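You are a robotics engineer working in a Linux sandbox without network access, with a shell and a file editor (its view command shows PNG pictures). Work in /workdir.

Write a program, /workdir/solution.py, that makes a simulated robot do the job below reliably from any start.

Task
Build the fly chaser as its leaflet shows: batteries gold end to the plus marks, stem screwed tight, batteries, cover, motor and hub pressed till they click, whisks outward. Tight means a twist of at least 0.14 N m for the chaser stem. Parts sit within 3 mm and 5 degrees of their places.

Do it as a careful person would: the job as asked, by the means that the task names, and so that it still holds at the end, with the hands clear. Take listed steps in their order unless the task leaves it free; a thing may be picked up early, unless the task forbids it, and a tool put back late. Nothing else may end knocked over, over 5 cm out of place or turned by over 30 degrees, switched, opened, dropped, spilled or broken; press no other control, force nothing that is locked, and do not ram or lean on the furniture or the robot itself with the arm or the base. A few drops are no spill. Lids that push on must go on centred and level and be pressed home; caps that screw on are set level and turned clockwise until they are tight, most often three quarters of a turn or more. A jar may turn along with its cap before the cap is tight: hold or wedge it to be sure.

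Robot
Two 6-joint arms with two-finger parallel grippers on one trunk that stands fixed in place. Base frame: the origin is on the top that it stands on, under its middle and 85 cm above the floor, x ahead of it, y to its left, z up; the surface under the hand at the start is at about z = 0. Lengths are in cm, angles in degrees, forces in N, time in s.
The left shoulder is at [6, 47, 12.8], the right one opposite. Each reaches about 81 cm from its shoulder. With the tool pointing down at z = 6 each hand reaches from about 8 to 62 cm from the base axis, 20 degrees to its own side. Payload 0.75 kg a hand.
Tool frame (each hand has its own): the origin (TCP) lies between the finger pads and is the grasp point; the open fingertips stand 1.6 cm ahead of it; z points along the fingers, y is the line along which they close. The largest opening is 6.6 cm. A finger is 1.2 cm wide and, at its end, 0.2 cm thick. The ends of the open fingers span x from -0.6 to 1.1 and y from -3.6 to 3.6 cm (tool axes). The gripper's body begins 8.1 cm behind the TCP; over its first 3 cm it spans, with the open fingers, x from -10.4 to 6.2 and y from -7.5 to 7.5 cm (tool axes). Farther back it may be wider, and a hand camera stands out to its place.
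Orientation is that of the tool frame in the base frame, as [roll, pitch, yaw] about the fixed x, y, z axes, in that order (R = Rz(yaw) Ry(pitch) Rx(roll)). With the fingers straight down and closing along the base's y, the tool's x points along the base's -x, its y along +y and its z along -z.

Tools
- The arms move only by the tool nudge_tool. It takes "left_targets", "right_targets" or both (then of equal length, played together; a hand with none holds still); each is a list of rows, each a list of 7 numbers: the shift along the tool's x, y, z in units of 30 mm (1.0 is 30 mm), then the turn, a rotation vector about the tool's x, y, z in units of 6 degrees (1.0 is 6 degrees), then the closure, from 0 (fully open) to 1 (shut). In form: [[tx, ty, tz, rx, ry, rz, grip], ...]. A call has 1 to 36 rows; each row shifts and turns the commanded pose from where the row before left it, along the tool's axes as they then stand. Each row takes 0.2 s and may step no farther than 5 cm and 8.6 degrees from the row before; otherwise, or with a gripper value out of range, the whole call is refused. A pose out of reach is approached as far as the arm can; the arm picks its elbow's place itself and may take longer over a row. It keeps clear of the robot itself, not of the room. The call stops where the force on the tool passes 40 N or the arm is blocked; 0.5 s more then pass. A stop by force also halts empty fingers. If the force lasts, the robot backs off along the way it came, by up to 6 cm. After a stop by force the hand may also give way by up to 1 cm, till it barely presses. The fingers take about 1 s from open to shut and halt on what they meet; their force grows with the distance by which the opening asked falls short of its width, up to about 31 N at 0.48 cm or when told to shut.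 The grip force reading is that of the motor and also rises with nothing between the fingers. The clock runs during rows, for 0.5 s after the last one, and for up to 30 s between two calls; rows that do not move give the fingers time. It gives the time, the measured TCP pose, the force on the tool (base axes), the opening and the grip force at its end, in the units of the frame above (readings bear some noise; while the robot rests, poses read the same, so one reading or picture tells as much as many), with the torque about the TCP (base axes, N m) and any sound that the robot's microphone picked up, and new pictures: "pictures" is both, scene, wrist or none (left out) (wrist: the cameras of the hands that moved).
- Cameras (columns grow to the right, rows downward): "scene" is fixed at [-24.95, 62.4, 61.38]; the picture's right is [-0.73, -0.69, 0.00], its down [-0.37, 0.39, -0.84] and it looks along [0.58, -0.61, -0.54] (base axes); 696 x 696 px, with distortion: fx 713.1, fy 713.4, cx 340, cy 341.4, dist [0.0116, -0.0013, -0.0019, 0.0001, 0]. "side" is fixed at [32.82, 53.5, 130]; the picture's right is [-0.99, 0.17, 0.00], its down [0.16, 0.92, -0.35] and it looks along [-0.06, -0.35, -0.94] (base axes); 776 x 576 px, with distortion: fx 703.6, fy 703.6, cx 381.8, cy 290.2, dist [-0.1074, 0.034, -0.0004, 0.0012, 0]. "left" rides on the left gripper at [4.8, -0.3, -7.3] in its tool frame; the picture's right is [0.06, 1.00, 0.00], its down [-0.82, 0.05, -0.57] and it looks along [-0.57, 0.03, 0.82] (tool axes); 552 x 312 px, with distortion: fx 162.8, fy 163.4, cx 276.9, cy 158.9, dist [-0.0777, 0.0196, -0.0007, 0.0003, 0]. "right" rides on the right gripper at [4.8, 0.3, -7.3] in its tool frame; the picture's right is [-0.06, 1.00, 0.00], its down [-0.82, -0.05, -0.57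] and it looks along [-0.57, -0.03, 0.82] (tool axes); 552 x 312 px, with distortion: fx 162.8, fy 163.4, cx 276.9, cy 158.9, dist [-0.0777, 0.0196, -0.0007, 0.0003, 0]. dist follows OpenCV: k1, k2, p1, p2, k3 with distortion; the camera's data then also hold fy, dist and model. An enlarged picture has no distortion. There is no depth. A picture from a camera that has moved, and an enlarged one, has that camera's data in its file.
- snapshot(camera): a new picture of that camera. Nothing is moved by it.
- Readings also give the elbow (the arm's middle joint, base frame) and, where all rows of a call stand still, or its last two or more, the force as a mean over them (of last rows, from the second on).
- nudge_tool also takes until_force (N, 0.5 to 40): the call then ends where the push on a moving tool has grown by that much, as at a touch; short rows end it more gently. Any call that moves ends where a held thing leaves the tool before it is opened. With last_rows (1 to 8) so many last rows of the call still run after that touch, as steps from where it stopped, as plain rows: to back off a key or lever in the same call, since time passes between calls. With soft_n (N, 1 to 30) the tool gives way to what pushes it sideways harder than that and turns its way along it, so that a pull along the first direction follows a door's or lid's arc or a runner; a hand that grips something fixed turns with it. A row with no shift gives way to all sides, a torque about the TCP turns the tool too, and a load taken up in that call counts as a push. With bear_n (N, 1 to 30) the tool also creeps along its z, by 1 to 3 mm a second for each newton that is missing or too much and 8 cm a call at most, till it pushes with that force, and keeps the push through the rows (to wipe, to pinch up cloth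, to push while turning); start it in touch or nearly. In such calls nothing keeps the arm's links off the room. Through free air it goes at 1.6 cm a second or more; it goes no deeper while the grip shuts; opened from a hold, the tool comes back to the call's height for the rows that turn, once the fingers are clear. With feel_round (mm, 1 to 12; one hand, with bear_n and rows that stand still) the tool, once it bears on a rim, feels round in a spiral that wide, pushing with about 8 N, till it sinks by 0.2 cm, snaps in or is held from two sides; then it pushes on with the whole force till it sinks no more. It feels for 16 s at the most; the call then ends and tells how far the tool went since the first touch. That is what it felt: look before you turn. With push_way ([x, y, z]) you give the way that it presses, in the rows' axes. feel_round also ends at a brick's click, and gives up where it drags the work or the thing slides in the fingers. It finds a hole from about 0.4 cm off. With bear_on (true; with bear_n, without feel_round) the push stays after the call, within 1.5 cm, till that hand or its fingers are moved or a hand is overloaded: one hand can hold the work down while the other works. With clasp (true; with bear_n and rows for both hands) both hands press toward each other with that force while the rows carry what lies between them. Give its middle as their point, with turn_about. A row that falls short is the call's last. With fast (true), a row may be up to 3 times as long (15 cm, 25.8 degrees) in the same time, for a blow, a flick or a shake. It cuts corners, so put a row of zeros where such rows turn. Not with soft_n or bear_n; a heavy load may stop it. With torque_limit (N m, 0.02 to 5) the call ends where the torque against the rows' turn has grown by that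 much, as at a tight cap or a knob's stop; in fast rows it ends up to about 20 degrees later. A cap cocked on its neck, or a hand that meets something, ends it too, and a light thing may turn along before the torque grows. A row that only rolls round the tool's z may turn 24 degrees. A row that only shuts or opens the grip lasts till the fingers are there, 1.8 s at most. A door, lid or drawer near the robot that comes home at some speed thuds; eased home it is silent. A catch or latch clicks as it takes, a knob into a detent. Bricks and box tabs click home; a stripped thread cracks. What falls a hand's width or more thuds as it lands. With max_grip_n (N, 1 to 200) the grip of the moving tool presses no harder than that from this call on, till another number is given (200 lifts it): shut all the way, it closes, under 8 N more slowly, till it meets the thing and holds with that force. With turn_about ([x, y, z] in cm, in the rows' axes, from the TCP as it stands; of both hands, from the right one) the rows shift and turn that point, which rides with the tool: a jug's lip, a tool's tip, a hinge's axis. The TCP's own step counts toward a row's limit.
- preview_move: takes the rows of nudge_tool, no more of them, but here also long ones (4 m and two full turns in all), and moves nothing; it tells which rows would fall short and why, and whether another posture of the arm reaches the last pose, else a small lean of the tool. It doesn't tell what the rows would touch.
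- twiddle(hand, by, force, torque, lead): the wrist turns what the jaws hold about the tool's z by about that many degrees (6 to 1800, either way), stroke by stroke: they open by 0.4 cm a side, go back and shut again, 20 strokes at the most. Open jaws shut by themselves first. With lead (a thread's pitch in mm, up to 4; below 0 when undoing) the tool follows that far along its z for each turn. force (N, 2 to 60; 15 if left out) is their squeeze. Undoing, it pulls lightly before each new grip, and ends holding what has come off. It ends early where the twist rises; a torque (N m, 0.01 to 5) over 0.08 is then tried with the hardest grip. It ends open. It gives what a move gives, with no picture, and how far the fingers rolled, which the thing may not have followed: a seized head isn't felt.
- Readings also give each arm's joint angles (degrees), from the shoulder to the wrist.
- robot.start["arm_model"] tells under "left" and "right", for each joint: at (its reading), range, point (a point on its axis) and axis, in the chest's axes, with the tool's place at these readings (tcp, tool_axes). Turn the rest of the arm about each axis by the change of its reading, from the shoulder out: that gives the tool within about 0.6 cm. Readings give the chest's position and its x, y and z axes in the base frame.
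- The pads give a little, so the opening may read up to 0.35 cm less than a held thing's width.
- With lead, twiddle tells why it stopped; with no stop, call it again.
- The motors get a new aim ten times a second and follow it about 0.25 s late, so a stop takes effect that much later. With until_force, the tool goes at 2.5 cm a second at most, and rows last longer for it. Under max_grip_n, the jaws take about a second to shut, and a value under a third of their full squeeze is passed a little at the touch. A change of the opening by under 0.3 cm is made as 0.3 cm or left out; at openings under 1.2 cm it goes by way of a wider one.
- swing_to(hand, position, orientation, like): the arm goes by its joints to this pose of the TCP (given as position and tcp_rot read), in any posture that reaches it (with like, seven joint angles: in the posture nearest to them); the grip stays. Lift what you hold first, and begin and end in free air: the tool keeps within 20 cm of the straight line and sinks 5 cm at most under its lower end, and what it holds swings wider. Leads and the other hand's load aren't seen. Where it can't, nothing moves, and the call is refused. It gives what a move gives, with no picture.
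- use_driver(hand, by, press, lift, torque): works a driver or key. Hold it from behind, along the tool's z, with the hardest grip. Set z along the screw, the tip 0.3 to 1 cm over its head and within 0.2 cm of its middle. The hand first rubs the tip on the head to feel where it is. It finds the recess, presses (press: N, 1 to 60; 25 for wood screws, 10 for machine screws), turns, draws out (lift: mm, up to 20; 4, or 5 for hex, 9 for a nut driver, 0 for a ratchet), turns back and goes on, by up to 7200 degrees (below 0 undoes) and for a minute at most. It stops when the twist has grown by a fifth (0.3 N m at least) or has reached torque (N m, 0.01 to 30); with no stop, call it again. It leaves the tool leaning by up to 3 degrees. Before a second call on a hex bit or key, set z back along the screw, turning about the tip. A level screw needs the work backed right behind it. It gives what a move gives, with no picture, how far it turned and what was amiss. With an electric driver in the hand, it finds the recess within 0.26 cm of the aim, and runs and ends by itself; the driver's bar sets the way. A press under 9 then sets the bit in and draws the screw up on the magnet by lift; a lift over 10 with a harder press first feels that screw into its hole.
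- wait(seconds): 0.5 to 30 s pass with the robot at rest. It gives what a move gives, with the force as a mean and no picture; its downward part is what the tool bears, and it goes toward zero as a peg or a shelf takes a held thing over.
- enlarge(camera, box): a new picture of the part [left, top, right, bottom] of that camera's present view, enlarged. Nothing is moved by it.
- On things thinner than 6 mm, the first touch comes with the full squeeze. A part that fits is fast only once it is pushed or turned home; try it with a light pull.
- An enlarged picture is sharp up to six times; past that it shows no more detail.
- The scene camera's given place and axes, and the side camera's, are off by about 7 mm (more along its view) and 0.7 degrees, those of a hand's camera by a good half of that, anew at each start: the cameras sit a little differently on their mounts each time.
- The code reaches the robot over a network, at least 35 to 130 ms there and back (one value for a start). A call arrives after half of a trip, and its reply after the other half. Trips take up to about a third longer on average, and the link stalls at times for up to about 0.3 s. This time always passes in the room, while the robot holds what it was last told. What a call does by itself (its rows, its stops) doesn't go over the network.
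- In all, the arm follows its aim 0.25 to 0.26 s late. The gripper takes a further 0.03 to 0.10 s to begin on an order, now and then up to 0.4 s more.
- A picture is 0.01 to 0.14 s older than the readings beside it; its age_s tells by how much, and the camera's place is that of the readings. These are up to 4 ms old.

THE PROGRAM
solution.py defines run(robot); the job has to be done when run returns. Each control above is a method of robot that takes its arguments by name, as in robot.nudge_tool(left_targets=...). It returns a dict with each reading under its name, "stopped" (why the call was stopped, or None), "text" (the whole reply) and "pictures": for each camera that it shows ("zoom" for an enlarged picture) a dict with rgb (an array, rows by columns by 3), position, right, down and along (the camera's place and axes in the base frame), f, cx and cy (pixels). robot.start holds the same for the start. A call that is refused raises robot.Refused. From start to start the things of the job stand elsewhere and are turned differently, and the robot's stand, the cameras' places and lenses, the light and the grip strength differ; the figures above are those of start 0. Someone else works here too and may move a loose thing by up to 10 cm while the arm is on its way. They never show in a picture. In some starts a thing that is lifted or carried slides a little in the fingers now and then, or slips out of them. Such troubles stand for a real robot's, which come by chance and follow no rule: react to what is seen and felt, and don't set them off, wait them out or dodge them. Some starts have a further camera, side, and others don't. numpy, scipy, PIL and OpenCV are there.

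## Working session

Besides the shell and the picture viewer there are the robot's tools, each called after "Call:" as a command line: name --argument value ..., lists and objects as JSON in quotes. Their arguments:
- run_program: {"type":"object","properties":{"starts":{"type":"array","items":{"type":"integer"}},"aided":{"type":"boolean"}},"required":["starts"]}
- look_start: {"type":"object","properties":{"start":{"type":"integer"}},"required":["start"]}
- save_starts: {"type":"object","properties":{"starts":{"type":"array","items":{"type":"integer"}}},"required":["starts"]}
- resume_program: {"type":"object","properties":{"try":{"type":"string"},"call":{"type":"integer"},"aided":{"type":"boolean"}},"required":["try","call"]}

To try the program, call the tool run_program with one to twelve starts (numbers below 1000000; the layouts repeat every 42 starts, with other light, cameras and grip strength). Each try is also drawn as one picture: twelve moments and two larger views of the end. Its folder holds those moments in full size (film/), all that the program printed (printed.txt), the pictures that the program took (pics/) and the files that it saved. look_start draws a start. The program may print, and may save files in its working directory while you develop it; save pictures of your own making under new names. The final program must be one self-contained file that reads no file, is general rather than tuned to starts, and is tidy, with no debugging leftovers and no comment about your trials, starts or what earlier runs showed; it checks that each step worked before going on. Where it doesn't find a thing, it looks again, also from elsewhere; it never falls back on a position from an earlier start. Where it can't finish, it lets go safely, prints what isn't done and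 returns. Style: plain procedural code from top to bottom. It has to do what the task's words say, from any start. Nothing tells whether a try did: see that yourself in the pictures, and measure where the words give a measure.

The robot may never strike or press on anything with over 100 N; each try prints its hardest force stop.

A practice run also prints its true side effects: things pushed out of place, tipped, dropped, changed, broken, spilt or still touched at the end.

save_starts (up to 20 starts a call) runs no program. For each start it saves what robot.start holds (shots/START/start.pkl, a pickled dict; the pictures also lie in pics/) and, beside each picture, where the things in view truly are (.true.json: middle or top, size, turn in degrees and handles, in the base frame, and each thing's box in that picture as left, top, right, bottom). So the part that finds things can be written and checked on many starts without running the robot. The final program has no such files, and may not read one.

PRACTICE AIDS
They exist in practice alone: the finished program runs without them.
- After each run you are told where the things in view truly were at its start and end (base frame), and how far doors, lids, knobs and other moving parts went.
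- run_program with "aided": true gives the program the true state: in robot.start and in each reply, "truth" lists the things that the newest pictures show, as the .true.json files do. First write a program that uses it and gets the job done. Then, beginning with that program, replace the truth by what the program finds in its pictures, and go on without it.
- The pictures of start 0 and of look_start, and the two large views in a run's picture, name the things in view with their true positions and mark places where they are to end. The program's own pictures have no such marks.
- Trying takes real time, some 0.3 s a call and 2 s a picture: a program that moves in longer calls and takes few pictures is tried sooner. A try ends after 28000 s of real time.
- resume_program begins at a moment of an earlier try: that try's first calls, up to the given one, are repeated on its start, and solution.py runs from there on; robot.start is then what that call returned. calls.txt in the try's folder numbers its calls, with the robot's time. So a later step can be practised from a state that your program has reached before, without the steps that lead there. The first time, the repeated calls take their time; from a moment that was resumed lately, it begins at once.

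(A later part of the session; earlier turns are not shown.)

```bash
cd /workdir; cat src/f_look.py src/j_seat.py
```

```text
# ---------------------------------------------------------------------------
# Taking pictures with the hands' cameras
# ---------------------------------------------------------------------------

def hand_shape(hand):
    """The fingers and the body of a gripper, as they hide things from the other hand's camera."""
    solids = finger_solids(opening(hand), HIDDEN) + [(HIDDEN, box(2.8, 7.6, (-11, -7.8))), (HIDDEN, lathe([(3.5, -11), (3.5, -22)], n=8))]
    return dict(shape=make_shape(solids), T=tool(hand))


def picture(hand, middle=None, half_width=None):
    """An enlarged picture about a pixel of the hand's camera, or its whole view."""
    if state['stirred']:
        call('wait', seconds=0.5)
    size = np.array(state['robot'].start['pictures'][hand]['rgb'].shape[1::-1])
    half = size / 2 if half_width is None else np.clip(half_width, size[0] / 12, size[0] / 2) * size / size[0]
    middle = np.clip(size / 2 if middle is None else middle, half, size - half)
    frame = np.r_[middle - half, middle + half].round().astype(int).tolist()
    reply = state['robot'].enlarge(camera=hand, box=frame)
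    shot, state['clicks'] = reply['pictures']['zoom'], state['clicks'] + clicked(reply)
    view = dict(hand=hand, joints=read_joints(hand), f=shot['f'], c=np.array([shot['cx'], shot['cy']]),
                rgb=cv2.GaussianBlur(shot['rgb'].astype(np.float32), (0, 0), 0.7), maps={},
                hiders=[dict(shape=make_shape(finger_solids(opening(hand), HIDDEN))), hand_shape(OTHER[hand])])
    return dict(place_view(view), open=sight_map(view, []))


def place_view(view):
    """Puts a view where the calibration says that it was taken from."""
    arm = state[view['hand']]
    T = tool_at(view['hand'], view['joints'] + arm['offsets'])
    view['T'], view['hiders'][0]['T'] = T @ arm['mount'], T
    return view


def lens(hand, T):
    shot = state['robot'].start['pictures'][hand]
    return dict(T=T @ state[hand]['mount'], f=shot['f'], c=np.array([shot['cx'], shot['cy']]), rgb=shot['rgb'])


def close_up(hand, points, slack):
    """A picture that is filled by these points and some cm about them."""
    camera = lens(hand, tool(hand))
    px, depth = project(camera, points)
    low, high = px.min(0), px.max(0)
    half = (high - low) / 2 + slack * camera['f'] / max(depth.mean(), 3)
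    return picture(hand, (low + high) / 2, max(half[0], half[1] * camera['rgb'].shape[1] / camera['rgb'].shape[0]))


def corners_of(body):
    return apply(body['T'], body['shape']['points'])


def viewpoints(hand, point, distances, steepness, count=900):
    """Postures from which the camera sees a point past the fingers, and the directions that it looks in."""
    random, mount = state['random'], state[hand]['mount']
    dip, bearing = np.radians(random.uniform(*steepness, count)), random.uniform(0, 2 * np.pi, count)
    looks = np.column_stack([np.cos(dip) * np.cos(bearing), np.cos(dip) * np.sin(bearing), -np.sin(dip)])
    ahead = unit(np.column_stack([random.uniform(-0.35, 0.35, count), random.uniform(-0.52, -0.36, count), np.ones(count)]))
    ahead = ahead @ mount[:3, :3].T
    R = frames(random.normal(size=(count, 3)), looks) @ np.swapaxes(frames(X, ahead), 1, 2)
    T = np.zeros((count, 4, 4)) + np.eye(4)
    T[:, :3, :3], T[:, :3, 3] = R, point - random.uniform(*distances, count)[:, None] * looks - R @ mount[:3, 3]
    postures = joints_for(hand, T, posture(hand))
    keep = np.flatnonzero((joint_room(postures) > 6) & (abs(postures[:, 3]) < 110) & (postures[:, 2] < 140))
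    keep = keep[room_at(hand, postures[keep], obstacles(hand)) > 3.2]
    return postures[keep], looks[keep]


def effort(hand, postures):
    return norm((postures - posture(hand)) * [1, 1, 1, 0.6, 0.6, 0.4])


def share_in_sight(hand, joints, points, bodies):
    """The share of the points that the hand's camera would see from a posture."""
    T, other = tool_at(hand, joints), arm_body(OTHER[hand])['balls'][FINGERS + 14:]
    camera = lens(hand, T)
    eye, fingers = camera['T'][:3, 3], dict(shape=make_shape(finger_solids(opening(hand), HIDDEN)), T=T)
    passing = cdist(np.linspace(eye, points.mean(0), 12), other[:, :3]) - other[:, 3]
    clear = (cast_all(bodies + [fingers, hand_shape(OTHER[hand])], eye, points - eye)[0] > 0.97) & in_picture(camera, project(camera, points)[0], 6)
    return clear.mean() * (passing.min() > 0.5)


def look_at(hand, points, bodies, earlier=(), distances=(14, 22), steepness=(45, 85), slack=2.0, across=None, most_hidden=0.35):
    """Takes a close-up of points from where these bodies do not hide them, and from another side than in earlier views."""
    middle = points.mean(0)
    for farther in (0, 8, 16):
        postures, looks = viewpoints(hand, middle, np.add(distances, farther), steepness)
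        cost = effort(hand, postures)
        for view in earlier:
            cost += 6 * np.maximum(45 - angle(looks, middle - view['T'][:3, 3]), 0)
        if across is not None:
            cost += 150 * abs(looks @ across)
        best = np.argsort(cost)[:20]
        hidden = np.array([1 - share_in_sight(hand, joints, points, bodies) for joints in postures[best]])
        if len(best) and hidden.min() < most_hidden:
            travel(hand, postures[best[np.argmin(cost[best] + 400 * hidden)]])
            return close_up(hand, points, slack)
    raise NoWay(f'the {hand} camera finds no free view')


# ---------------------------------------------------------------------------
# Calibration: the cameras' seats from the fingers, the joints' offsets from sightings of things that lie still
# ---------------------------------------------------------------------------

def find_mount(hand):
    """Fits the camera's seat to the open fingers; where they do not stand out, the wrist turns to another background."""
    fingers = dict(shape=make_shape(finger_solids(FULL_OPENING, BLACK)), T=np.eye(4), used=True)
    for wrist in ((0, 0, 0), (0, -20, 40), (0, -20, -40), (20, -30, 90)):
        with suppress(NoWay):
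            travel(hand, HOME[hand] + np.r_[0, 0, 0, wrist])
        rig = dict(T=MOUNTS[hand], info=spread(0.3, 0.4))
        view = dict(picture(hand, (277, 159), 125), rig=rig, T=rig['T'], hiders=[])
        for reach in (30, 8):
            fit([view], [fingers], reach, [rig])
        note('mount', hand, fingers['match'], gap(MOUNTS[hand], rig['T']))  # debug
        if fingers['match'] > 0.6:
            state[hand]['mount'] = state[hand]['seat'] = rig['T']
            return


def sighting(view, body, doubt):
    """Where the camera was with respect to a body, if the body shows well within so many cm of its place."""
    shown, view = dict(shape=body['shape'], T=body['T'], used=True), dict(view)
    if doubt > 0.6:
        poses = [moved(body['T'], np.r_[0, 0, 0, 0, 0, k * doubt]) for k in (-1, 0, 1)]
        shown['T'] = max(search([view], body['shape'], poses, disc_of(doubt, 0.3)), key=lambda found: found[0])[1]
    view['rig'] = rig = dict(T=view['T'], info=spread(3, 6))
    for reach in (16, 7):
        fit([view], [shown], reach, [rig])
    if shown['match'] < 0.42 or shown['seen'] < 60:
        return []
    root = np.linalg.cholesky(inv(rig['cov'] + inv(spread(0.04, 0.08)))).T
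    return [dict(hand=view['hand'], joints=view['joints'], body=body, camera=inv(shown['T']) @ view['T'], root=root)]


def lever(arm):
    """Turns a small move of a rigid thing about one point into the same move about a point that lies so far from it."""
    return np.block([[np.eye(3), np.radians(np.cross(np.eye(3), arm).T)], [np.zeros((3, 3)), np.eye(3)]])


def solve_offsets(sightings, marks):
    """Finds the offsets, mounts and poses of the marks that explain the sightings best.  Returns each sighting's misfit."""
    doubts = np.r_[[0.7, 0.5, 0.5, 2.5, 2.5, 2.5, 0.015, 0.015, 0.03, 0.3, 0.3, 0.3] * 2, [6] * 6 * len(marks)]
    for softness in (1000, 100, 30, 10, 5, 4, 4, 4):
        x = np.concatenate([np.r_[state[hand]['offsets'], gap(np.eye(4), state[hand]['mount'] @ inv(state[hand]['seat']))]
                            for hand in HANDS] + [np.zeros(6)] * len(marks))
        rows, errors, misfits = [np.diag(1 / doubts)], [x / doubts], []
        for s in sightings:
            arm, J = state[s['hand']], np.zeros((6, len(x)))
            T = tool_at(s['hand'], s['joints'] + arm['offsets'])
            camera = T @ arm['mount']
            i, j = 12 * HANDS.index(s['hand']), 24 + 6 * [mark is s['body'] for mark in marks].index(True)
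            J[:, i:i + 6] = jacobian(s['hand'], s['joints'] + arm['offsets'], arm['mount'][:3, 3])
            J[:, i + 6:i + 12] = lever((camera - T)[:3, 3]) @ np.kron(np.eye(2), T[:3, :3])
            J[:, j:j + 6] = -lever((camera - s['body']['T'])[:3, 3])
            error = s['root'] @ gap(s['body']['T'] @ s['camera'], camera)
            weight = (1 + (norm(error) / softness) ** 2) ** -0.5
            rows, errors, misfits = rows + [weight * s['root'] @ J], errors + [weight * error], misfits + [norm(error)]
        for k, mark in enumerate(marks):
            if mark['name'] == 'board':
                rows.append(np.eye(len(x))[26 + 6 * k:29 + 6 * k] / 0.05)
                errors.append(np.r_[mark['T'][2, 3], rotvec(mark['T'])[:2]] / 0.05)
        step = -np.linalg.lstsq(np.vstack(rows), np.concatenate(errors), rcond=None)[0]
        for hand, part in zip(HANDS, step[:24].reshape(2, 12)):
            state[hand]['offsets'] = state[hand]['offsets'] + part[:6]
            state[hand]['mount'] = moved(np.eye(4), part[6:]) @ state[hand]['mount']
        for mark, part in zip(marks, step[24:].reshape(-1, 6)):
            mark['T'] = moved(mark['T'], part)
    return np.array(misfits)


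# ---------------------------------------------------------------------------
# Setting parts in their places
# ---------------------------------------------------------------------------

# For each part: what it goes on, its seats there, how far over a seat it begins to enter and is let go, the point that
# enters first, the space to watch as it does so, and the top that the fingertips press on: along which axes, and how far apart.
JOINTS = dict(
    battery=dict(on='base', seats=[shift(HOLDER_X, k * CELL_Y, 3.28) for k in BOTH], entry=1.2, rests=0.2, tip=(0, 0, 0),
                 space=box(3.5, 2, (-1, 3)), top=0.65, spans=[(Y, 0.6)]),
    cover=dict(on='base', seats=[shift(HOLDER_X, 0, DECK_Z)], entry=2.01, rests=0.2, tip=(0, 0, 0),
               space=box(4, 3.6, (0, 5.5)), top=3.86, spans=[(X, 2.8), (Y, 0.4, 1)]),
    stem=dict(on='base', seats=[shift(STUD_X, 0, 2.55)], entry=1.3, rests=0.65, tip=(0, 0, 0), space=box(2, 2, (-1, 4.5)), top=10.2),
    motor=dict(on='stem', seats=[shift(0, 0, 12)], entry=1.4, rests=0.45, tip=(0, 0, 0),
               space=box(1.8, 1.8, (-3.5, 7.5)), top=4.48, spans=[(Y, 2.2)]),
    hub=dict(on='motor', seats=[shift(0, 0, 4.48)], entry=1.2, rests=0.2, tip=(0, 0, 0),
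             space=box(2.7, 1.7, (-3, 4)), top=1.59, spans=[(X, 2.6), (Y, 1.1, 2)]),
    whisk=dict(on='hub', seats=[turn(a * Z) @ shift(SOCKET_X, 0, 1.59) for a in (0, 180)], entry=1.21, rests=0, tip=(0, 0, -1.2),
               space=box((-4.5, 3), 1.5, (-2.5, 4)), top=1.6, spans=[(Y, 0.5), (X, 0.5, 1)]))


def hub_seats(motor):
    """The hub may sit at any turn: these are the seats at which the whisks, which lie to the left, go on best."""
    whisk, family = make_body('whisk', np.eye(4)), GRASPS['whisk'][0]
    seats = JOINTS['hub']['seats'][0] @ hinge(2, np.arange(0, 180, 15))
    sockets = (motor['T'] @ seats[:, None] @ np.array(JOINTS['whisk']['seats'])).reshape(-1, 4, 4)
    costs = [(seat_costs(hand, whisk, sockets, family['poses'], family['width'])[0] + family['costs']).min(1) for hand in HANDS]
    room = clearance(carried(sockets, whisk['shape']['skin']), things_but(*chaser()), 8).min(1)
    costs = (np.minimum(np.minimum(costs[0], costs[1] + 15), 50) + 3 * (8 - room)).reshape(-1, 2).sum(1)
    note('hub seats', costs)  # debug
    return list(seats[costs <= max(costs.min() + 2, np.sort(costs)[2])])


def place_watcher(hand, points):
    """Puts the other hand's camera where it sees these points from the side; False if there is no such place."""
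    own = dict(T=lens(hand, tool(hand))['T'])
    with suppress(NoWay):
        grip(OTHER[hand], FULL_OPENING)
        look_at(OTHER[hand], points, [], [own], (13, 24), (8, 45), across=np.cross(tool(hand)[:3, 1], Z), most_hidden=0.6)
        return True
    return False


def compare(hand, target, points, watched, reach, doubt):
    """Measures the held part and what it goes on in the same pictures."""
    part, T = state[hand]['held'], tool(hand)
    views, rigs = [close_up(hand, points, 0.6)], []
    if watched:
        view = close_up(OTHER[hand], points, 1.0)
        view['rig'] = dict(T=view['T'], info=spread(0.4, 0.25))
        views, rigs = views + [view], [view['rig']]
    held = dict(shape=part['shape'], T=part['T'], prior=part['T'], info=spread((0.15, 0.05, 0.15), (1, 2.5, 1), T[:3, :3]))
    fixed = dict(shape=target['shape'], T=target['T'], prior=target['T'], info=spread(*doubt))
    for step in (reach, 9):
        lines = fit(views, [held, fixed] + surroundings(part, target), step, rigs)
    note('cmp', held['match'], fixed['match'], 'held', gap(inv(T) @ part['T'], inv(T) @ held['T']), 'on', gap(target['T'], fixed['T']))  # debug
    dump(views, lines)  # debug
    if held['match'] < 0.4 or (fixed['match'] < 0.4 and (watched or fixed['seen'] > 60)):
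        raise Trouble(f"the {part['name']} and the {target['name']} do not show as they should")
    part.update(T=held['T'], in_hand=inv(tool(hand)) @ held['T'])
    put(target, fixed['T'])


def nearest_alike(part, place):
    """Of the poses in which a part looks the same, the one that is turned least from a place."""
    return max(part['T'] @ ALIKE[part['name']], key=lambda T: np.trace(T[:3, :3].T @ place[:3, :3]))


def misfit(part, target, seat):
    """How far a part's tip is beside and over a seat, and by how many degrees the part is turned from it.

    A battery has more play along its length."""
    tip, place = JOINTS[part['name']]['tip'], target['T'] @ seat
    miss = (apply(part['T'], tip) - apply(place, tip)) @ target['T'][:3, :3]
    axes = dict(battery=[0], cover=[0, 2], whisk=[0, 2]).get(part['name'], [2])
    turned = max(angle(nearest_alike(part, place)[:3, k], place[:3, k]) for k in axes)
    note('misfit', miss, turned)  # debug
    return norm(miss[:2] * [0.6 if part['name'] == 'battery' else 1, 1]), miss[2], turned


def push(hand, T, point, way, most, step=3):
    """Presses along a way with a force that grows by steps till something clicks, or the tool gets as far as pose T.

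    The fingers keep a part level along the line that joins them; across that line it may tip, so there the wrist steers."""
    clicks, across = state['clicks'], unit(np.cross(T[:3, 1], way))
    for k in range(3 * most // step):
        miss = miss_of(hand, T, point)[:3]
        if k % 3 == 0: note('push', miss_of(hand, T, point), force_on(hand))  # debug
        if state['clicks'] > clicks or miss @ way < 0 or state['reading']['stopped']:
            break
        if k % 3 == 0:
            lean(hand, step * way, point, max(10 // step, 1))
        elif abs(miss @ across) > 0.06:
            send(hand, [command_of(hand) + steering(hand, point, way, 0.8 * np.clip(miss @ across, -0.4, 0.4) * across)], may_stop=True)
    relax(hand)


def set_in(hand, target, seats):
    """Lowers the held part into one of its seats on the target, watching from two sides, and lets go of it.

    If it keeps catching on the rim, it is tried a little to each side."""
    part = state[hand]['held']
    joint = JOINTS[part['name']]
    entry, way = joint['entry'], -target['T'][:3, 2]
    costs, goals = seat_costs(hand, part, target['T'] @ seats, inv(part['in_hand'])[None], part['width'])
    seat = inv(target['T']) @ goals[costs.argmin()]

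    def over(height, x=0.0, y=0.0):
        return target['T'] @ shift(x, y, height) @ seat @ inv(part['in_hand']), apply(part['in_hand'], joint['tip'])

    park(OTHER[hand])
    approach(hand, over(entry + 0.5)[0], Z)
    measure_held(hand)
    glide(hand, over(entry + 2.2)[0])
    compare(hand, target, apply(target['T'] @ seat, joint['space']), False, 24, (0.3, 1))
    points = apply(target['T'] @ seat, joint['space'])
    watched = place_watcher(hand, points)
    compare(hand, target, points, watched, 24, (0.4, 1.5))
    for off in ((0, 0), (0, 0), (0, 0.15), (0, -0.15), (0.15, 0), (-0.15, 0)):
        settle(hand, *over(entry + 1.1))
        compare(hand, target, points, watched, 14, (0.1, 0.5))
        creep(hand, *over(entry + 0.3, *off), way, 0.07, tries=6)
        creep(hand, *over(entry - 0.5, *off), way, 1)
        compare(hand, target, points, watched, 20, (0.1, 0.5))
        aside, above, turned = misfit(part, target, seat)
        if state['clicks'] or aside < 0.2 and above < entry - 0.25 and turned < 6:
            break
        glide(hand, shift(-2 * way) @ tool(hand), 0.5)
        measure_held(hand)
    else:
        raise Trouble(f"the {part['name']} does not go in")
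    creep(hand, *over(joint['rests']), way, 1, 0.5, 2)
    if part['name'] in ('battery', 'cover') and angle(tool(hand)[:3, 2], way) < 30 and not state['clicks']:
        push(hand, *over(-0.35), way, 24)
    relax(hand)
    part['trust'] = 2
    let_go(hand)


def reach_top(part, families):
    """Brings the hand that does it best down on the top of a part in its seat, as if the part stood straight.  Returns that hand."""
    seen, top = part['T'], JOINTS[part['name']]['top'] * Z
    part['T'] = straight = pose(frames(seen[:3, 0], named('base')[0]['T'][:3, 2]), apply(seen, top)) @ shift(-top)
    plan = cheapest(plan for hand, family in product(HANDS, families) for plan in picks(hand, part, family))
    part['T'] = seen
    if np.isinf(plan['cost']):
        raise NoWay(f"no hand gets at the top of the {part['name']}")
    plan.update(reach=inv(seen) @ straight @ plan['reach'], open=plan['open'] if plan['seats'] else plan['width'])
    note('top', plan['hand'], plan['cost'], plan['width'], (seen @ plan['reach'])[:3, 2])  # debug
    park(OTHER[plan['hand']])
    reach_for(part, plan)
    return plan['hand']


def press_home(part, target, seat):
    """Presses a part into its seat with the fingertips: lightly if it has only to be righted, and briskly if it is stubborn."""
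    name, top = part['name'], JOINTS[part['name']]['top']
    hand = reach_top(part, [presses(top, *span) for span in JOINTS[name]['spans']])
    place = named('stem')[0]['T'] @ JOINTS['motor']['seats'][0] @ seat if name == 'hub' else target['T'] @ seat
    T, way = shift(apply(place, top * Z) - apply(part['T'], top * Z)) @ tool(hand), -place[:3, 2]
    most, step = (3, 3) if name == 'whisk' else (18, 3) if state['clicks'] else (42, 3) if part['tries'] < 2 else (56, 14)
    creep(hand, shift(0.4 * way) @ tool(hand), FINGERTIP, way, 1, 0.3, 1)
    push(hand, shift(1.2 * way) @ T, FINGERTIP, way, most, step)
    withdraw(hand, Z)


def roll(hand, by, pace=20, **options):
    """Rolls the wrist alone, clockwise as the fingers point.  Returns the twist that it then bears, in N m."""
    commands = command_of(hand) + np.linspace(0, by * SIGNS[hand] * np.eye(6)[5], int(abs(by) / pace) + 2)[1:]
    return -np.array(send(hand, commands, **options)[hand + '_ft_torque']) @ tool(hand)[:3, 2]


def screw_tight(stem):
    """Turns the stem stroke by stroke till it stops, then twists on till the wrist's torque shows that it is tight.

    A stem that has stopped before is first eased back.  If the base turns along, the hand also presses it down."""
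    hand, idle, stops = reach_top(stem, [grasps([JOINTS['stem']['top'] * Z], -Z, Y, 2.18, 1.2, seats=True, aside=0)]), [], 0
    for stroke in range(-1 if stem.pop('tight', False) else 0, 14):
        roll(hand, (100 if stroke < 0 else -110) - command_of(hand)[5] * SIGNS[hand][5])
        idle += [roll(hand, 2), roll(hand, 2)]
        grip(hand, 0)
        if abs(opening(hand) - 2.1) > 0.3 or stops > 2:
            break
        if stops:
            lean(hand, -12 * Z, 0 * Z)
        roll(hand, -210 if stroke < 0 else 210, 6, **dict(torque_limit=0.1, may_stop=True) if stroke >= 0 else {})
        stops += bool(state['reading']['stopped'])
        for _ in range(12 if state['reading']['stopped'] else int(stroke >= 0)):
            twist = roll(hand, 1.5) - np.median(idle)
            note('twist', twist, np.median(idle), tool(hand)[:3, 3], F(hand), command_of(hand)[5])  # debug
            stem['tight'] = twist > 0.2
            if stem['tight']:
                break
        grip(hand, 3.6)
        if stem.get('tight'):
            break
    let_go(hand)
```

```bash
cd /workdir; cat src/j_hold.py dev/lib.py
```

```text
# ---------------------------------------------------------------------------
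# Taking and holding parts
# ---------------------------------------------------------------------------

def holder():
    return next((hand for hand in HANDS if state[hand]['held'] is not None), None)


def free_hand(point):
    """The empty hand that is nearest to a point."""
    return min(HANDS, key=lambda hand: (state[hand]['held'] is not None, norm(SHOULDER[hand] - point)))


def chaser():
    """The base and what sits on it."""
    return [body for body in state['things'] if body['name'] == 'base' or body.get('trust')]


def put(body, T):
    """Gives a thing a new pose.  The pieces of the chaser move together, but motor and hub turn only what is on them."""
    change, slide = T @ inv(body['T']), shift(T[:3, 3] - body['T'][:3, 3])
    level = body['T'][2, 3] if body['name'] in ('motor', 'hub') else -np.inf
    for piece in chaser() if any(body is piece for piece in chaser()) else [body]:
        piece['T'] = (change if piece['T'][2, 3] >= level else slide) @ piece['T']


def two_views(hand, body, steepness=(40, 85), most_hidden=0.35):
    """Close-ups of a part from two sides, and not along it if it is long."""
    spans, views = np.ptp(body['shape']['points'], axis=0), []
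    length = body['T'][:3, spans.argmax()] if spans.max() > 2.5 * np.median(spans) else None
    grip(hand, FULL_OPENING)
    for _ in range(2):
        views.append(look_at(hand, skin_of(body), solid_things(body), views, np.add((12, 18), 0.6 * spans.max()),
                             steepness, 2.2, length, most_hidden))
    return views


def best_fit(views, body, poses, doubt, reach, stands_for=None):
    """Fits a body from where it is thought to be and from other poses, and keeps the best.  Returns how well that matches."""
    trials = [dict(body, T=T) for T in [body['T'], *poses]]
    for trial, step in product(trials, (reach, 7)):
        trial['match'] = refine(views, trial, step, doubt, stands_for)
    body.update(max(trials, key=lambda trial: merit(trial) + 0.08 * abs(trial['proof']) * (trial is trials[0])))
    return body['match']


def likeliest(found):
    return [T for _, T in sorted(found, key=lambda guess: -guess[0])[:3]]


def inspect(body, target):
    """Looks at a part closely and finds its pose afresh, and those of its neighbours, the target's last.  False if it is not there."""
    hand, part, board = free_hand(middle_of(body)), dict(body), named('board')[0]
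    park(OTHER[hand])
    views = two_views(hand, body)
    lying = find_near(views, body['name'], middle_of(body), 2.0, PARTS[body['name']]['rests'], body)
    poses = [lying['T']] if lying else []
    if body.get('trust'):
        cocked = [body['T'] @ turn(by) for by in product((-10, 0, 10), range(-24, 25, 8), (-10, 0, 10))]
        poses += likeliest(search(views, body['shape'], cocked, np.vstack([disc_of(1.5, 0.3) + z * Z for z in (-0.5, 0, 0.5, 1)]), 0.2))
    if best_fit(views, part, poses, (0.5, 5), 14, body) < 0.45:
        return False
    note(vs(part))  # debug
    skin, slide = carried(part['T'], part['shape']['skin']), shift(*(part['T'] - body['T'])[:2, 3], 0)
    body['T'] = part['T']
    for other in things_but(body, *chaser()) + [target]:
        trial, poses = dict(other), [slide @ other['T']] if body.get('trust') and other is target else []
        if other['name'] in (*PARTS, 'board') and clearance(skin, [other]).min() < 3:
            if best_fit(views, trial, poses, (0.25, 0.02 if other is board else 1), 12, other) > 0.45 and trial['seen'] > 50:
                note('  by', other['name'], trial['match'], gap(other['T'], trial['T']))  # debug
                put(other, trial['T'])
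    body['T'] = part['T']
    lowest = min(corners_of(body), key=lambda corner: corner[2])
    level = min(board['T'][2, 3], lowest[2] - BOARD_Z * lies_over('board', lowest, 0.5))
    board['T'][2, 3] = named('table')[0]['T'][2, 3] = np.clip(level, -0.5, 0.5)
    return True


def fit_held(hand, views, leeway, pivots, wary):
    """Finds how a part sits in the fingers; it may have slid between them or pivoted about their tips.

    False if it does not show; where the part seems to have moved far, it has to match better by a wary amount."""
    body, T = state[hand]['held'], tool(hand)
    part, pinch = dict(body), T @ shift(0.2, 0, 1.2)
    poses = [pinch @ turn(pivot * Y) @ inv(pinch) @ body['T'] for pivot in range(-pivots, pivots + 1, 5)]
    poses = likeliest(search(views, body['shape'], poses, disc_of(2.0, 0.2, (T[:3, 0], T[:3, 2])), 0.15 + leeway / 2))
    match = best_fit(views, part, poses, (np.add((0.2, 0, 0.2), leeway), (3, 5, 3), T[:3, :3]), 20, body)
    note('held', match, gap(inv(T) @ body['T'], inv(T) @ part['T']))  # debug
    shows = match > 0.34 + wary * ramp(norm(skin_of(part) - skin_of(body)).max(), 0.5, 2)
    if shows:
        body.update(T=part['T'], in_hand=inv(T) @ part['T'])
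    return shows


def measure_from_aside(hand):
    """Finds how a part sits in the fingers with the camera of the other hand."""
    body = state[hand]['held']
    if not fit_held(hand, two_views(OTHER[hand], body, (-20, 85), 0.6), 0.4, 90, 0.08):
        raise Trouble(f"the {body['name']} does not show in the fingers")


def measure_held(hand):
    """Finds how a part sits in the fingers, with the hand's own camera if that shows it."""
    skin = skin_of(state[hand]['held'])
    near = norm(skin - tool(hand)[:3, 3]) < 6
    if not fit_held(hand, [close_up(hand, points, 1.5) for points in ([skin] if near.all() else [skin[near], skin])], 0.1, 40, 0.3):
        measure_from_aside(hand)
        park(OTHER[hand])


def clear_posture(hand, T, away, near=None):
    """The posture with most room about it that the tool comes to from a pose by a straight and free way."""
    joints, fars = joints_for(hand, T, near), np.arange(2, 13)
    postures = joints_for(hand, np.array([shift(far * away) @ T for far in fars]), joints)
    postures = postures[np.cumprod((joint_room(postures) > 1) & (abs(postures - joints).max(1) < 60)) > 0]
    if not len(postures):
        raise NoWay('the place is out of reach')
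    room = clearance(arm_balls(hand, postures, tool_balls(hand)), obstacles(hand))
    rest, fars = room[:, FINGERS:].min(1), fars[:len(room)]
    free = np.cumprod((rest > 0.8) | (np.diff(rest, prepend=rest[0]) > -0.05)) > 0
    return postures[np.argmax((np.minimum(room.min(1), 2.2) - 0.03 * fars - 0.4 * np.maximum(BACK_OFF - fars, 0))[free])]


def approach(hand, T, away):
    """Travels to where the tool can glide to a pose against a way."""
    travel(hand, clear_posture(hand, T, away))


def withdraw(hand, away):
    """Glides along a way till the arm has room about it."""
    with suppress(NoWay):
        glide(hand, tool_at(hand, clear_posture(hand, tool(hand), away, posture(hand))), 1.0)


def reach_for(body, plan):
    """Brings a hand to a grasp, having checked on the way in that the part is where it was seen.  Returns the pose aimed at."""
    hand, T = plan['hand'], body['T'] @ plan['reach']
    grip(hand, plan['open'])
    approach(hand, T, -T[:3, 2])
    glide(hand, T @ shift(-3.2 * Z))
    skin, check = skin_of(body), dict(body)
    view = close_up(hand, skin[norm(skin - T[:3, 3]) < 7], 1.2)
    for reach in (24, 8):
        match = refine([view], check, reach, (0.2, 1.5), body)
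    note('hover', match, check['seen'], gap(body['T'], check['T']))  # debug
    if match < 0.38 or norm(gap(T, check['T'] @ plan['reach'])[:3]) > 0.8:
        state['failed'].append(T)
        raise Trouble(f"the {body['name']} is not where it was seen")
    T = check['T'] @ plan['reach']
    settle(hand, T @ shift(-1.8 * Z))
    if creep(hand, T, 1.5 * Z, T[:3, 2], 0.12, tries=4) > 0.4:
        state['failed'].append(T)
        raise Trouble(f"the fingers do not get at the {body['name']}")
    return T


def take(body, plan):
    hand, T = plan['hand'], reach_for(body, plan)
    in_hand = shift(gap(np.eye(4), inv(tool(hand)) @ T)[:3] * [1, 0, 1]) @ inv(plan['grasp'])
    grip(hand, 0)
    note('shut', opening(hand), state['reading'][hand + '_grip_force'])  # debug
    if not 0.96 * plan['width'] - 0.33 < opening(hand) < plan['width'] + 0.3:
        grip(hand, plan['open'])
        state['failed'].append(T)
        raise Trouble(f"the fingers missed the {body['name']}")
    state[OTHER[hand]]['held'], state[hand]['held'], state['clicks'] = None, body, 0
    body.update(T=tool(hand) @ in_hand, in_hand=in_hand, width=plan['width'], seats=plan['seats'], tries=0)


def let_go(hand, spare=0.9):
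    """Opens the fingers a little and draws them back."""
    state[hand]['held'] = None
    grip(hand, opening(hand) + spare)
    withdraw(hand, -tool(hand)[:3, 2])


def pick_up(body, goals):
    plan = choose_pick(body, goals)
    if np.isinf(plan['cost']):
        raise NoWay(f"no grasp brings the {body['name']} to its place")
    note('plan', plan['hand'], plan['way'], plan['cost'], plan['grasp'][:3, 3], (body['T'] @ plan['reach'])[:3, 2], plan['width'], plan['open'] - plan['width'], 'lean' * (not np.allclose(plan['grasp'], plan['reach'])))  # debug
    park(OTHER[plan['hand']])
    take(body, plan)
    withdraw(plan['hand'], Z)


def hand_over(giver, meeting):
    """The other hand looks at the held part and takes it, and the giver draws back."""
    taker, body = OTHER[giver], state[giver]['held']
    note('meet', meeting['cost'], meeting['grasp'][:3, 3], meeting['grasp'][:3, 2])  # debug
    park(taker)
    travel(giver, meeting['posture'])
    before = body['in_hand']
    measure_held(giver)
    change = gap(before @ meeting['grasp'], body['in_hand'] @ meeting['grasp'])
    T, bodies = (body['T'] @ meeting['grasp'])[None], things_but(body) + [arm_body(giver)]
    if norm(change[:3]) > 0.6 and np.isinf(work_costs(taker, T, -T[:, :3, 2], meeting['open'], bodies, 0.3)[0]):
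        raise Trouble(f"the {body['name']} has slid in the fingers")
    measure_from_aside(giver)
    take(body, meeting)
    let_go(giver, 1.3)
    park(giver)


def hold_of(hand):
    body = state[hand]['held']
    return dict(hand=hand, grasp=inv(body['in_hand']), width=body['width'], seats=body['seats'])


def lay_down(hand, place=None):
    """Lays the held part on a place, or on any free one."""
    body = state[hand]['held']
    if place is None:
        place = cheapest(lay_places(hold_of(hand), body)).get('place')
    if place is None:
        raise NoWay(f"there is no place to lay the {body['name']} down")
    note('lay', place[:3, 3], place[:3, 2])  # debug
    park(OTHER[hand])
    approach(hand, place @ inv(body['in_hand']), Z)
    try:
        measure_held(hand)
    except Trouble:
        if holder() is None:
            raise
    T = place @ inv(body['in_hand'])
    settle(hand, shift(1.2 * Z) @ T)
    creep(hand, shift(-0.3 * Z) @ T, 1.5 * Z, -Z, 1, 0.4, 2)
    let_go(hand)
"""dev helpers: loads the src modules"""
import glob,pickle,json,time,sys,os
for _f in sorted(glob.glob('/workdir/src/*.py')): exec(compile(open(_f).read(),_f,'exec'))
np.set_printoptions(precision=2,suppress=True,linewidth=200)
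_s=open('/workdir/dev/shapes_p.py').read()
exec(_s[_s.index('def mkview'):])
ALL=pickle.load(open('/workdir/dev/truth.pkl','rb'))
def undist(p):
    K=np.array([[p['f'],0,p['cx']],[0,p['fy'],p['cy']],[0,0,1]]);K2=K.copy();K2[1,1]=p['f']
    return {**p,'rgb':cv2.undistort(p['rgb'],K,np.array(p['dist']),None,K2)}
def start(s): return pickle.load(open(f'/workdir/shots/{s}/start.pkl','rb'))
def crop(v,P,r,n=480):
    px,d=project(v,P);k=n/2/(r*v['f']/d)
    M=np.array([[k,0,n/2-k*px[0]],[0,k,n/2-k*px[1]]])
    return dict(v,rgb=cv2.warpAffine(v['rgb'],M,(n,n),flags=cv2.INTER_CUBIC),f=v['f']*k,c=v['c']*k+M[:,2])
def rd_tool(h,r): return pose(Rotation.from_euler('xyz',r[h+'_tcp_rot'],degrees=True).as_matrix(),r[h+'_position'])
def rd_q(h,r): return np.delete(r[h+'_joint angles'],2)
def tr(things,name): return [t for t in things if t['name']==name]
def room_from_truth(th):
    B=[make_body('table',np.eye(4)),make_body('trunk',np.eye(4))]
    for n,k in(('board','small parts board'),('leaflet','fly chaser leaflet'),('scale','market dial scale')):
        for t in tr(th,k):B.append(make_body(n,pose(rot((t['yaw']+90)*Z),[*t['centre'][:2],0])))
    B.append(make_body('printer',B[2]['T']@shift(26.1,41,0)))
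    for t in tr(th,'chaser stem'):B.append(make_body('stem',shift(*t['centre'][:2],.8)))
    for t in tr(th,'fly chaser base'):B.append(make_body('base',pose(rot(t['yaw']*Z),[*t['centre'][:2],.8])))
    for t in tr(th,'battery cover'):B.append(make_body('cover',pose(rot(t['yaw']*Z),[*t['centre'][:2],.8])))
    return B
def plot(series,xl,yl,w=300,h=220,grid=(1,.5),line=False):
    im=np.full((h,w,3),255,np.uint8);f=lambda x,y:(int((x-xl[0])/(xl[1]-xl[0])*w),int(h-(y-yl[0])/(yl[1]-yl[0])*h))
    for x in np.arange(np.ceil(xl[0]/grid[0]),xl[1]/grid[0])*grid[0]:cv2.line(im,f(x,yl[0]),f(x,yl[1]),(120,)*3 if x==0 else(220,)*3)
    for y in np.arange(np.ceil(yl[0]/grid[1]),yl[1]/grid[1])*grid[1]:cv2.line(im,f(xl[0],y),f(xl[1],y),(120,)*3 if y==0 else(220,)*3)
    for (xs,ys),c in zip(series,[(255,0,0),(0,0,255),(0,160,0),(0,160,200),(200,0,200),(0,0,0)]*9):
        P=[f(x,y) for x,y in zip(xs,ys) if np.isfinite(x+y)]
        for p in P:cv2.circle(im,p,2,c,-1)
        if line and P:cv2.polylines(im,[np.array(P)],False,c)
    return cv2.rectangle(im,(0,0),(w-1,h-1),(0,0,0))
def pack(v): return {**{k:v[k] for k in('hand','joints','f','c','T')},'rgb':v['rgb'].round().clip(0,255).astype(np.uint8),'opening':float(2*v['hiders'][0]['shape']['points'][:,1][v['hiders'][0]['shape']['points'][:,1]>=0].min())}
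def unpack(v):
    v=dict(v,rgb=v['rgb'].astype(np.float32));v['hiders']=[dict(shape=make_shape(finger_solids(v['opening'],HIDDEN)),T=v['T']@inv(state[v['hand']]['mount']))];v['maps']={};v['open']=sight_map(v,[]);return v
def bgr(v): return v['rgb'][...,::-1].clip(0,255).astype(np.uint8)
def truth_of(s):
    A=ALL[s%42];return A
def offline(D):
    class R: pass
    r=R();r.start=dict(pictures=D['start']);begin(r)
    for h in HANDS: state[h]['mount']=state[h]['seat']=D['seat'][h]
TN=dict(base='fly chaser base',battery='chaser battery',cover='battery cover',stem='chaser stem',motor='motor head',hub='red rotor hub',whisk='pink fly whisk',board='small parts board',leaflet='fly chaser leaflet',scale='market dial scale')
def versus(b,th,off=(0,0,0)):
    c=middle_of(b)-off;t=min(tr(th,TN[b['name']]),key=lambda t:norm(c-t['centre']));R=b['T'][:3,:3]
    yaw=heading(R[:,2] if b['name']=='motor' else R[:,0])
    return f"{b['name']:8s} m{b['match']:.2f} d{c-t['centre']} yaw {(yaw-t['yaw']+180)%360-180:.0f} tilt {angle(R[:,2],Z):.0f}/{t['tilt']}"
class Rec:
    """records the replies"""
    def __init__(s,robot,n0=0):
        s.r=robot;s.start=robot.start;s.Refused=robot.Refused;s.n=n0;s.k=0;s.f=None;s.known=robot.start.get('truth',[]);s.put(('start',{},robot.start))
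    def put(s,e):
        if s.f is None or s.f.tell()>30e6:s.f=open(f'rec{s.k or ""}.pkl','wb');s.k+=1
        pickle.dump(e,s.f);s.f.flush()
    def __getattr__(s,name):
        if name[0]=='_':raise AttributeError(name)
        def c(**k):
            s.n+=1
            try:r=getattr(s.r,name)(**k)
            except s.Refused as e:
                s.n-=1;s.put((name,k,str(e)));raise
            if r['pictures']:s.known=r.get('truth',[])
            s.put((name,k,{**r,'pictures':{a:{**b,'rgb':cv2.imencode('.png',b['rgb'],[cv2.IMWRITE_PNG_COMPRESSION,1])[1]} for a,b in r['pictures'].items()}}));return r
        return c
def records(d):
    L=[]
    for p in sorted(glob.glob(d+'/rec*.pkl')):
        f=open(p,'rb')
        while True:
            try:L.append(pickle.load(f))
            except EOFError:break
    return L
def vs(b):
    th=[t for t in getattr(state['robot'],'known',[]) if t['name']==TN[b['name']]]
    return versus(dict(b,shape=SHAPES[b['name']],match=b.get('match',0)),th) if th else f"{b['name']} m{b.get('match',0):.2f}"
class Diverged(BaseException):pass
class Replay:
    class Refused(Exception):pass
    def __init__(s,d,n=0):
        s.L=records(d);s.start=s.L[0][2];s.n=n
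    def __getattr__(s,name):
        if name[0]=='_':raise AttributeError(name)
        def c(**k):
            s.n+=1
            if s.n>=len(s.L) or s.L[s.n][0]!=name:raise Diverged(f'call {s.n}: {name} vs {s.L[s.n][0] if s.n<len(s.L) else None}')
            r=s.L[s.n][2]
            if isinstance(r,str):raise s.Refused(r)
            return {**r,'pictures':{a:{**b,'rgb':cv2.imdecode(b['rgb'],-1)} for a,b in r['pictures'].items()}}
        return c
def layout(d=None): return ALL[int((d or os.getcwd()).split('start')[-1])%42]
def save_state(label):
    n=state['robot'].n
    pickle.dump(dict({k:v for k,v in state.items() if k!='robot'},start=state['robot'].start),open(f'ck_{n:04d}_{label}.pkl','wb'))
def load_state(robot,path):
    S=pickle.load(open(path,'rb'));start=S.pop('start');state.clear();state.update(dict(clicks=0,failed=[]),**S,robot=robot)
    for h in HANDS:state[h].setdefault('came_from',None)
    for b in state['things']:
        if b.get('fixed') or b.pop('entered',0):b['trust']=2
        if 'T' in b:b['T']=pose(Rotation.from_matrix(b['T'][:3,:3]).as_matrix(),b['T'][:3,3])
    robot.start=start
    for b in state['things']:
        if b['name'] in SHAPES:b['shape']=SHAPES[b['name']]
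def resume(robot,path):
    n=int(os.path.basename(path).split('_')[1]);r=Rec(robot,n);now=robot.start;load_state(r,path if path[0]=='/' else '/workdir/runs/'+path)
    state['reading']=now if 'left_position' in now else state['reading']
def F(h): return state['reading'][h+'_force']
def sound(r):
    return [l for l in r['text'].split('\n') if any(w in l.lower() for w in('sound','heard','click','thud','crack'))]
def strain(h):
    q=read_joints(h);c=state[h]['command'];r=state['reading']
    W=np.r_[np.array(r.get(h+'_mean force',r[h+'_force']))/100,np.radians(r[h+'_ft_torque'])]
    return f"F{np.round(W[:3]*100)} defl{None if c is None else q-c+sag(h,q)} tau{np.degrees(jacobian(h,q).T@W)}"
_nd=[0]
def dump(views,lines):
    ims=[]
    for v in views:
        im=bgr(v).copy()
        for vv,b,l in lines:
            if vv is v:
                w=pull(v,b,l,1.2)[1];px=project(v,apply(b['T'],l['local']))[0]
                for p,ww in zip(px,w):cv2.circle(im,tuple(np.rint(p*16).astype(int)),18,(0,255,0) if ww>.4 else (255,0,255),-1,cv2.LINE_AA,4)
        ims.append(im)
    _nd[0]+=1;mont(ims,len(ims),f"fit{getattr(state['robot'],'n',0):04d}_{_nd[0]:03d}.jpg",640)
def extra(r): return {k:v for k,v in r.items() if not k.startswith(('left','right','chest')) and k not in('text','t','truth','pictures','stops so far') and v}
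def truth(name): return [(t['centre'],t['yaw'],t['tilt']) for t in getattr(state['robot'],'known',[]) if t['name']==TN[name]]
def verdict():
    with suppress(Exception):
        th=state['robot'].snapshot(camera='scene').get('truth',[])
        note('END',*[f"{n}{t['centre']}/{t['yaw']:.0f}/{t['tilt']}" for n in('base','cover','stem','motor','hub','whisk') for t in tr(th,TN[n])])
def offline_state(path):
    class R: Refused=KeyError;n=0
    load_state(R(),glob.glob('/workdir/runs/'+path)[0])
trace=[]
_log=[None]
def note(*a):
    if _log[0] is None:_log[0]=open('log.txt','w') if '/runs/' in os.getcwd() else sys.stdout
    print(getattr(state.get('robot'),'n',''),*[round(float(x),2) if isinstance(x,(float,np.floating)) else x for x in a],file=_log[0],flush=True)
def extra(r): return {k:(v[:90] if isinstance(v,str) else v) for k,v in r.items() if not k.startswith(('left','right','chest','stopped ')) and k not in('text','t','truth','pictures','stops so far') and v}
DRAW=[False]

run_job=run
def go_on(robot,pat):
    """continues the job from a checkpoint"""
    resume(robot,glob.glob('/workdir/runs/'+pat)[0])
    done=[b['name'] for b in state['things'] if b.get('fixed')]
    try:
        for name,seat in STEPS:
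            if name in done:done.remove(name)
            else:mount(name,seat)
    except Trouble as e:print('gave up',e)
    back_out()
    for h in HANDS:park(h)
    verdict()
def view_at(L,n):
    """the view of recorded call n (L without refusals), by the present calibration"""
    k=n
    while 'left_position' not in L[k][2]:k-=1
    state['reading']=L[k][2];hand=L[n][1]['camera'];shot=L[n][2]['pictures']['zoom']
    view = dict(hand=hand, joints=read_joints(hand), f=shot['f'], c=np.array([shot['cx'], shot['cy']]),
                rgb=cv2.GaussianBlur(cv2.imdecode(shot['rgb'],-1).astype(np.float32), (0, 0), 0.7), maps={},
                hiders=[dict(shape=make_shape(finger_solids(opening(hand), HIDDEN))), hand_shape(OTHER[hand])])
    return dict(place_view(view), open=sight_map(view, []))
def good(d): return [e for e in records(d) if not isinstance(e[2],str)]
def stock_views(d):
    """the views that take_stock found the parts in; the state is that at the end of it, without the parts"""
    offline_state(d+'/ck_*_stock.pkl');n=int(glob.glob('/workdir/runs/'+d+'/ck_*_stock.pkl')[0].split('ck_')[1][:4])
    L=good('/workdir/runs/'+d);V=[]
    for k in range(1,n+1):
        if L[k][0]=='enlarge':
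            b=L[k][1]['box']
            if b[2]-b[0] in(300,552) and b[1]==0:V.append(view_at(L,k))
    state['things']=[b for b in state['things'] if b['name'] not in JOINTS]
    return V,L
```

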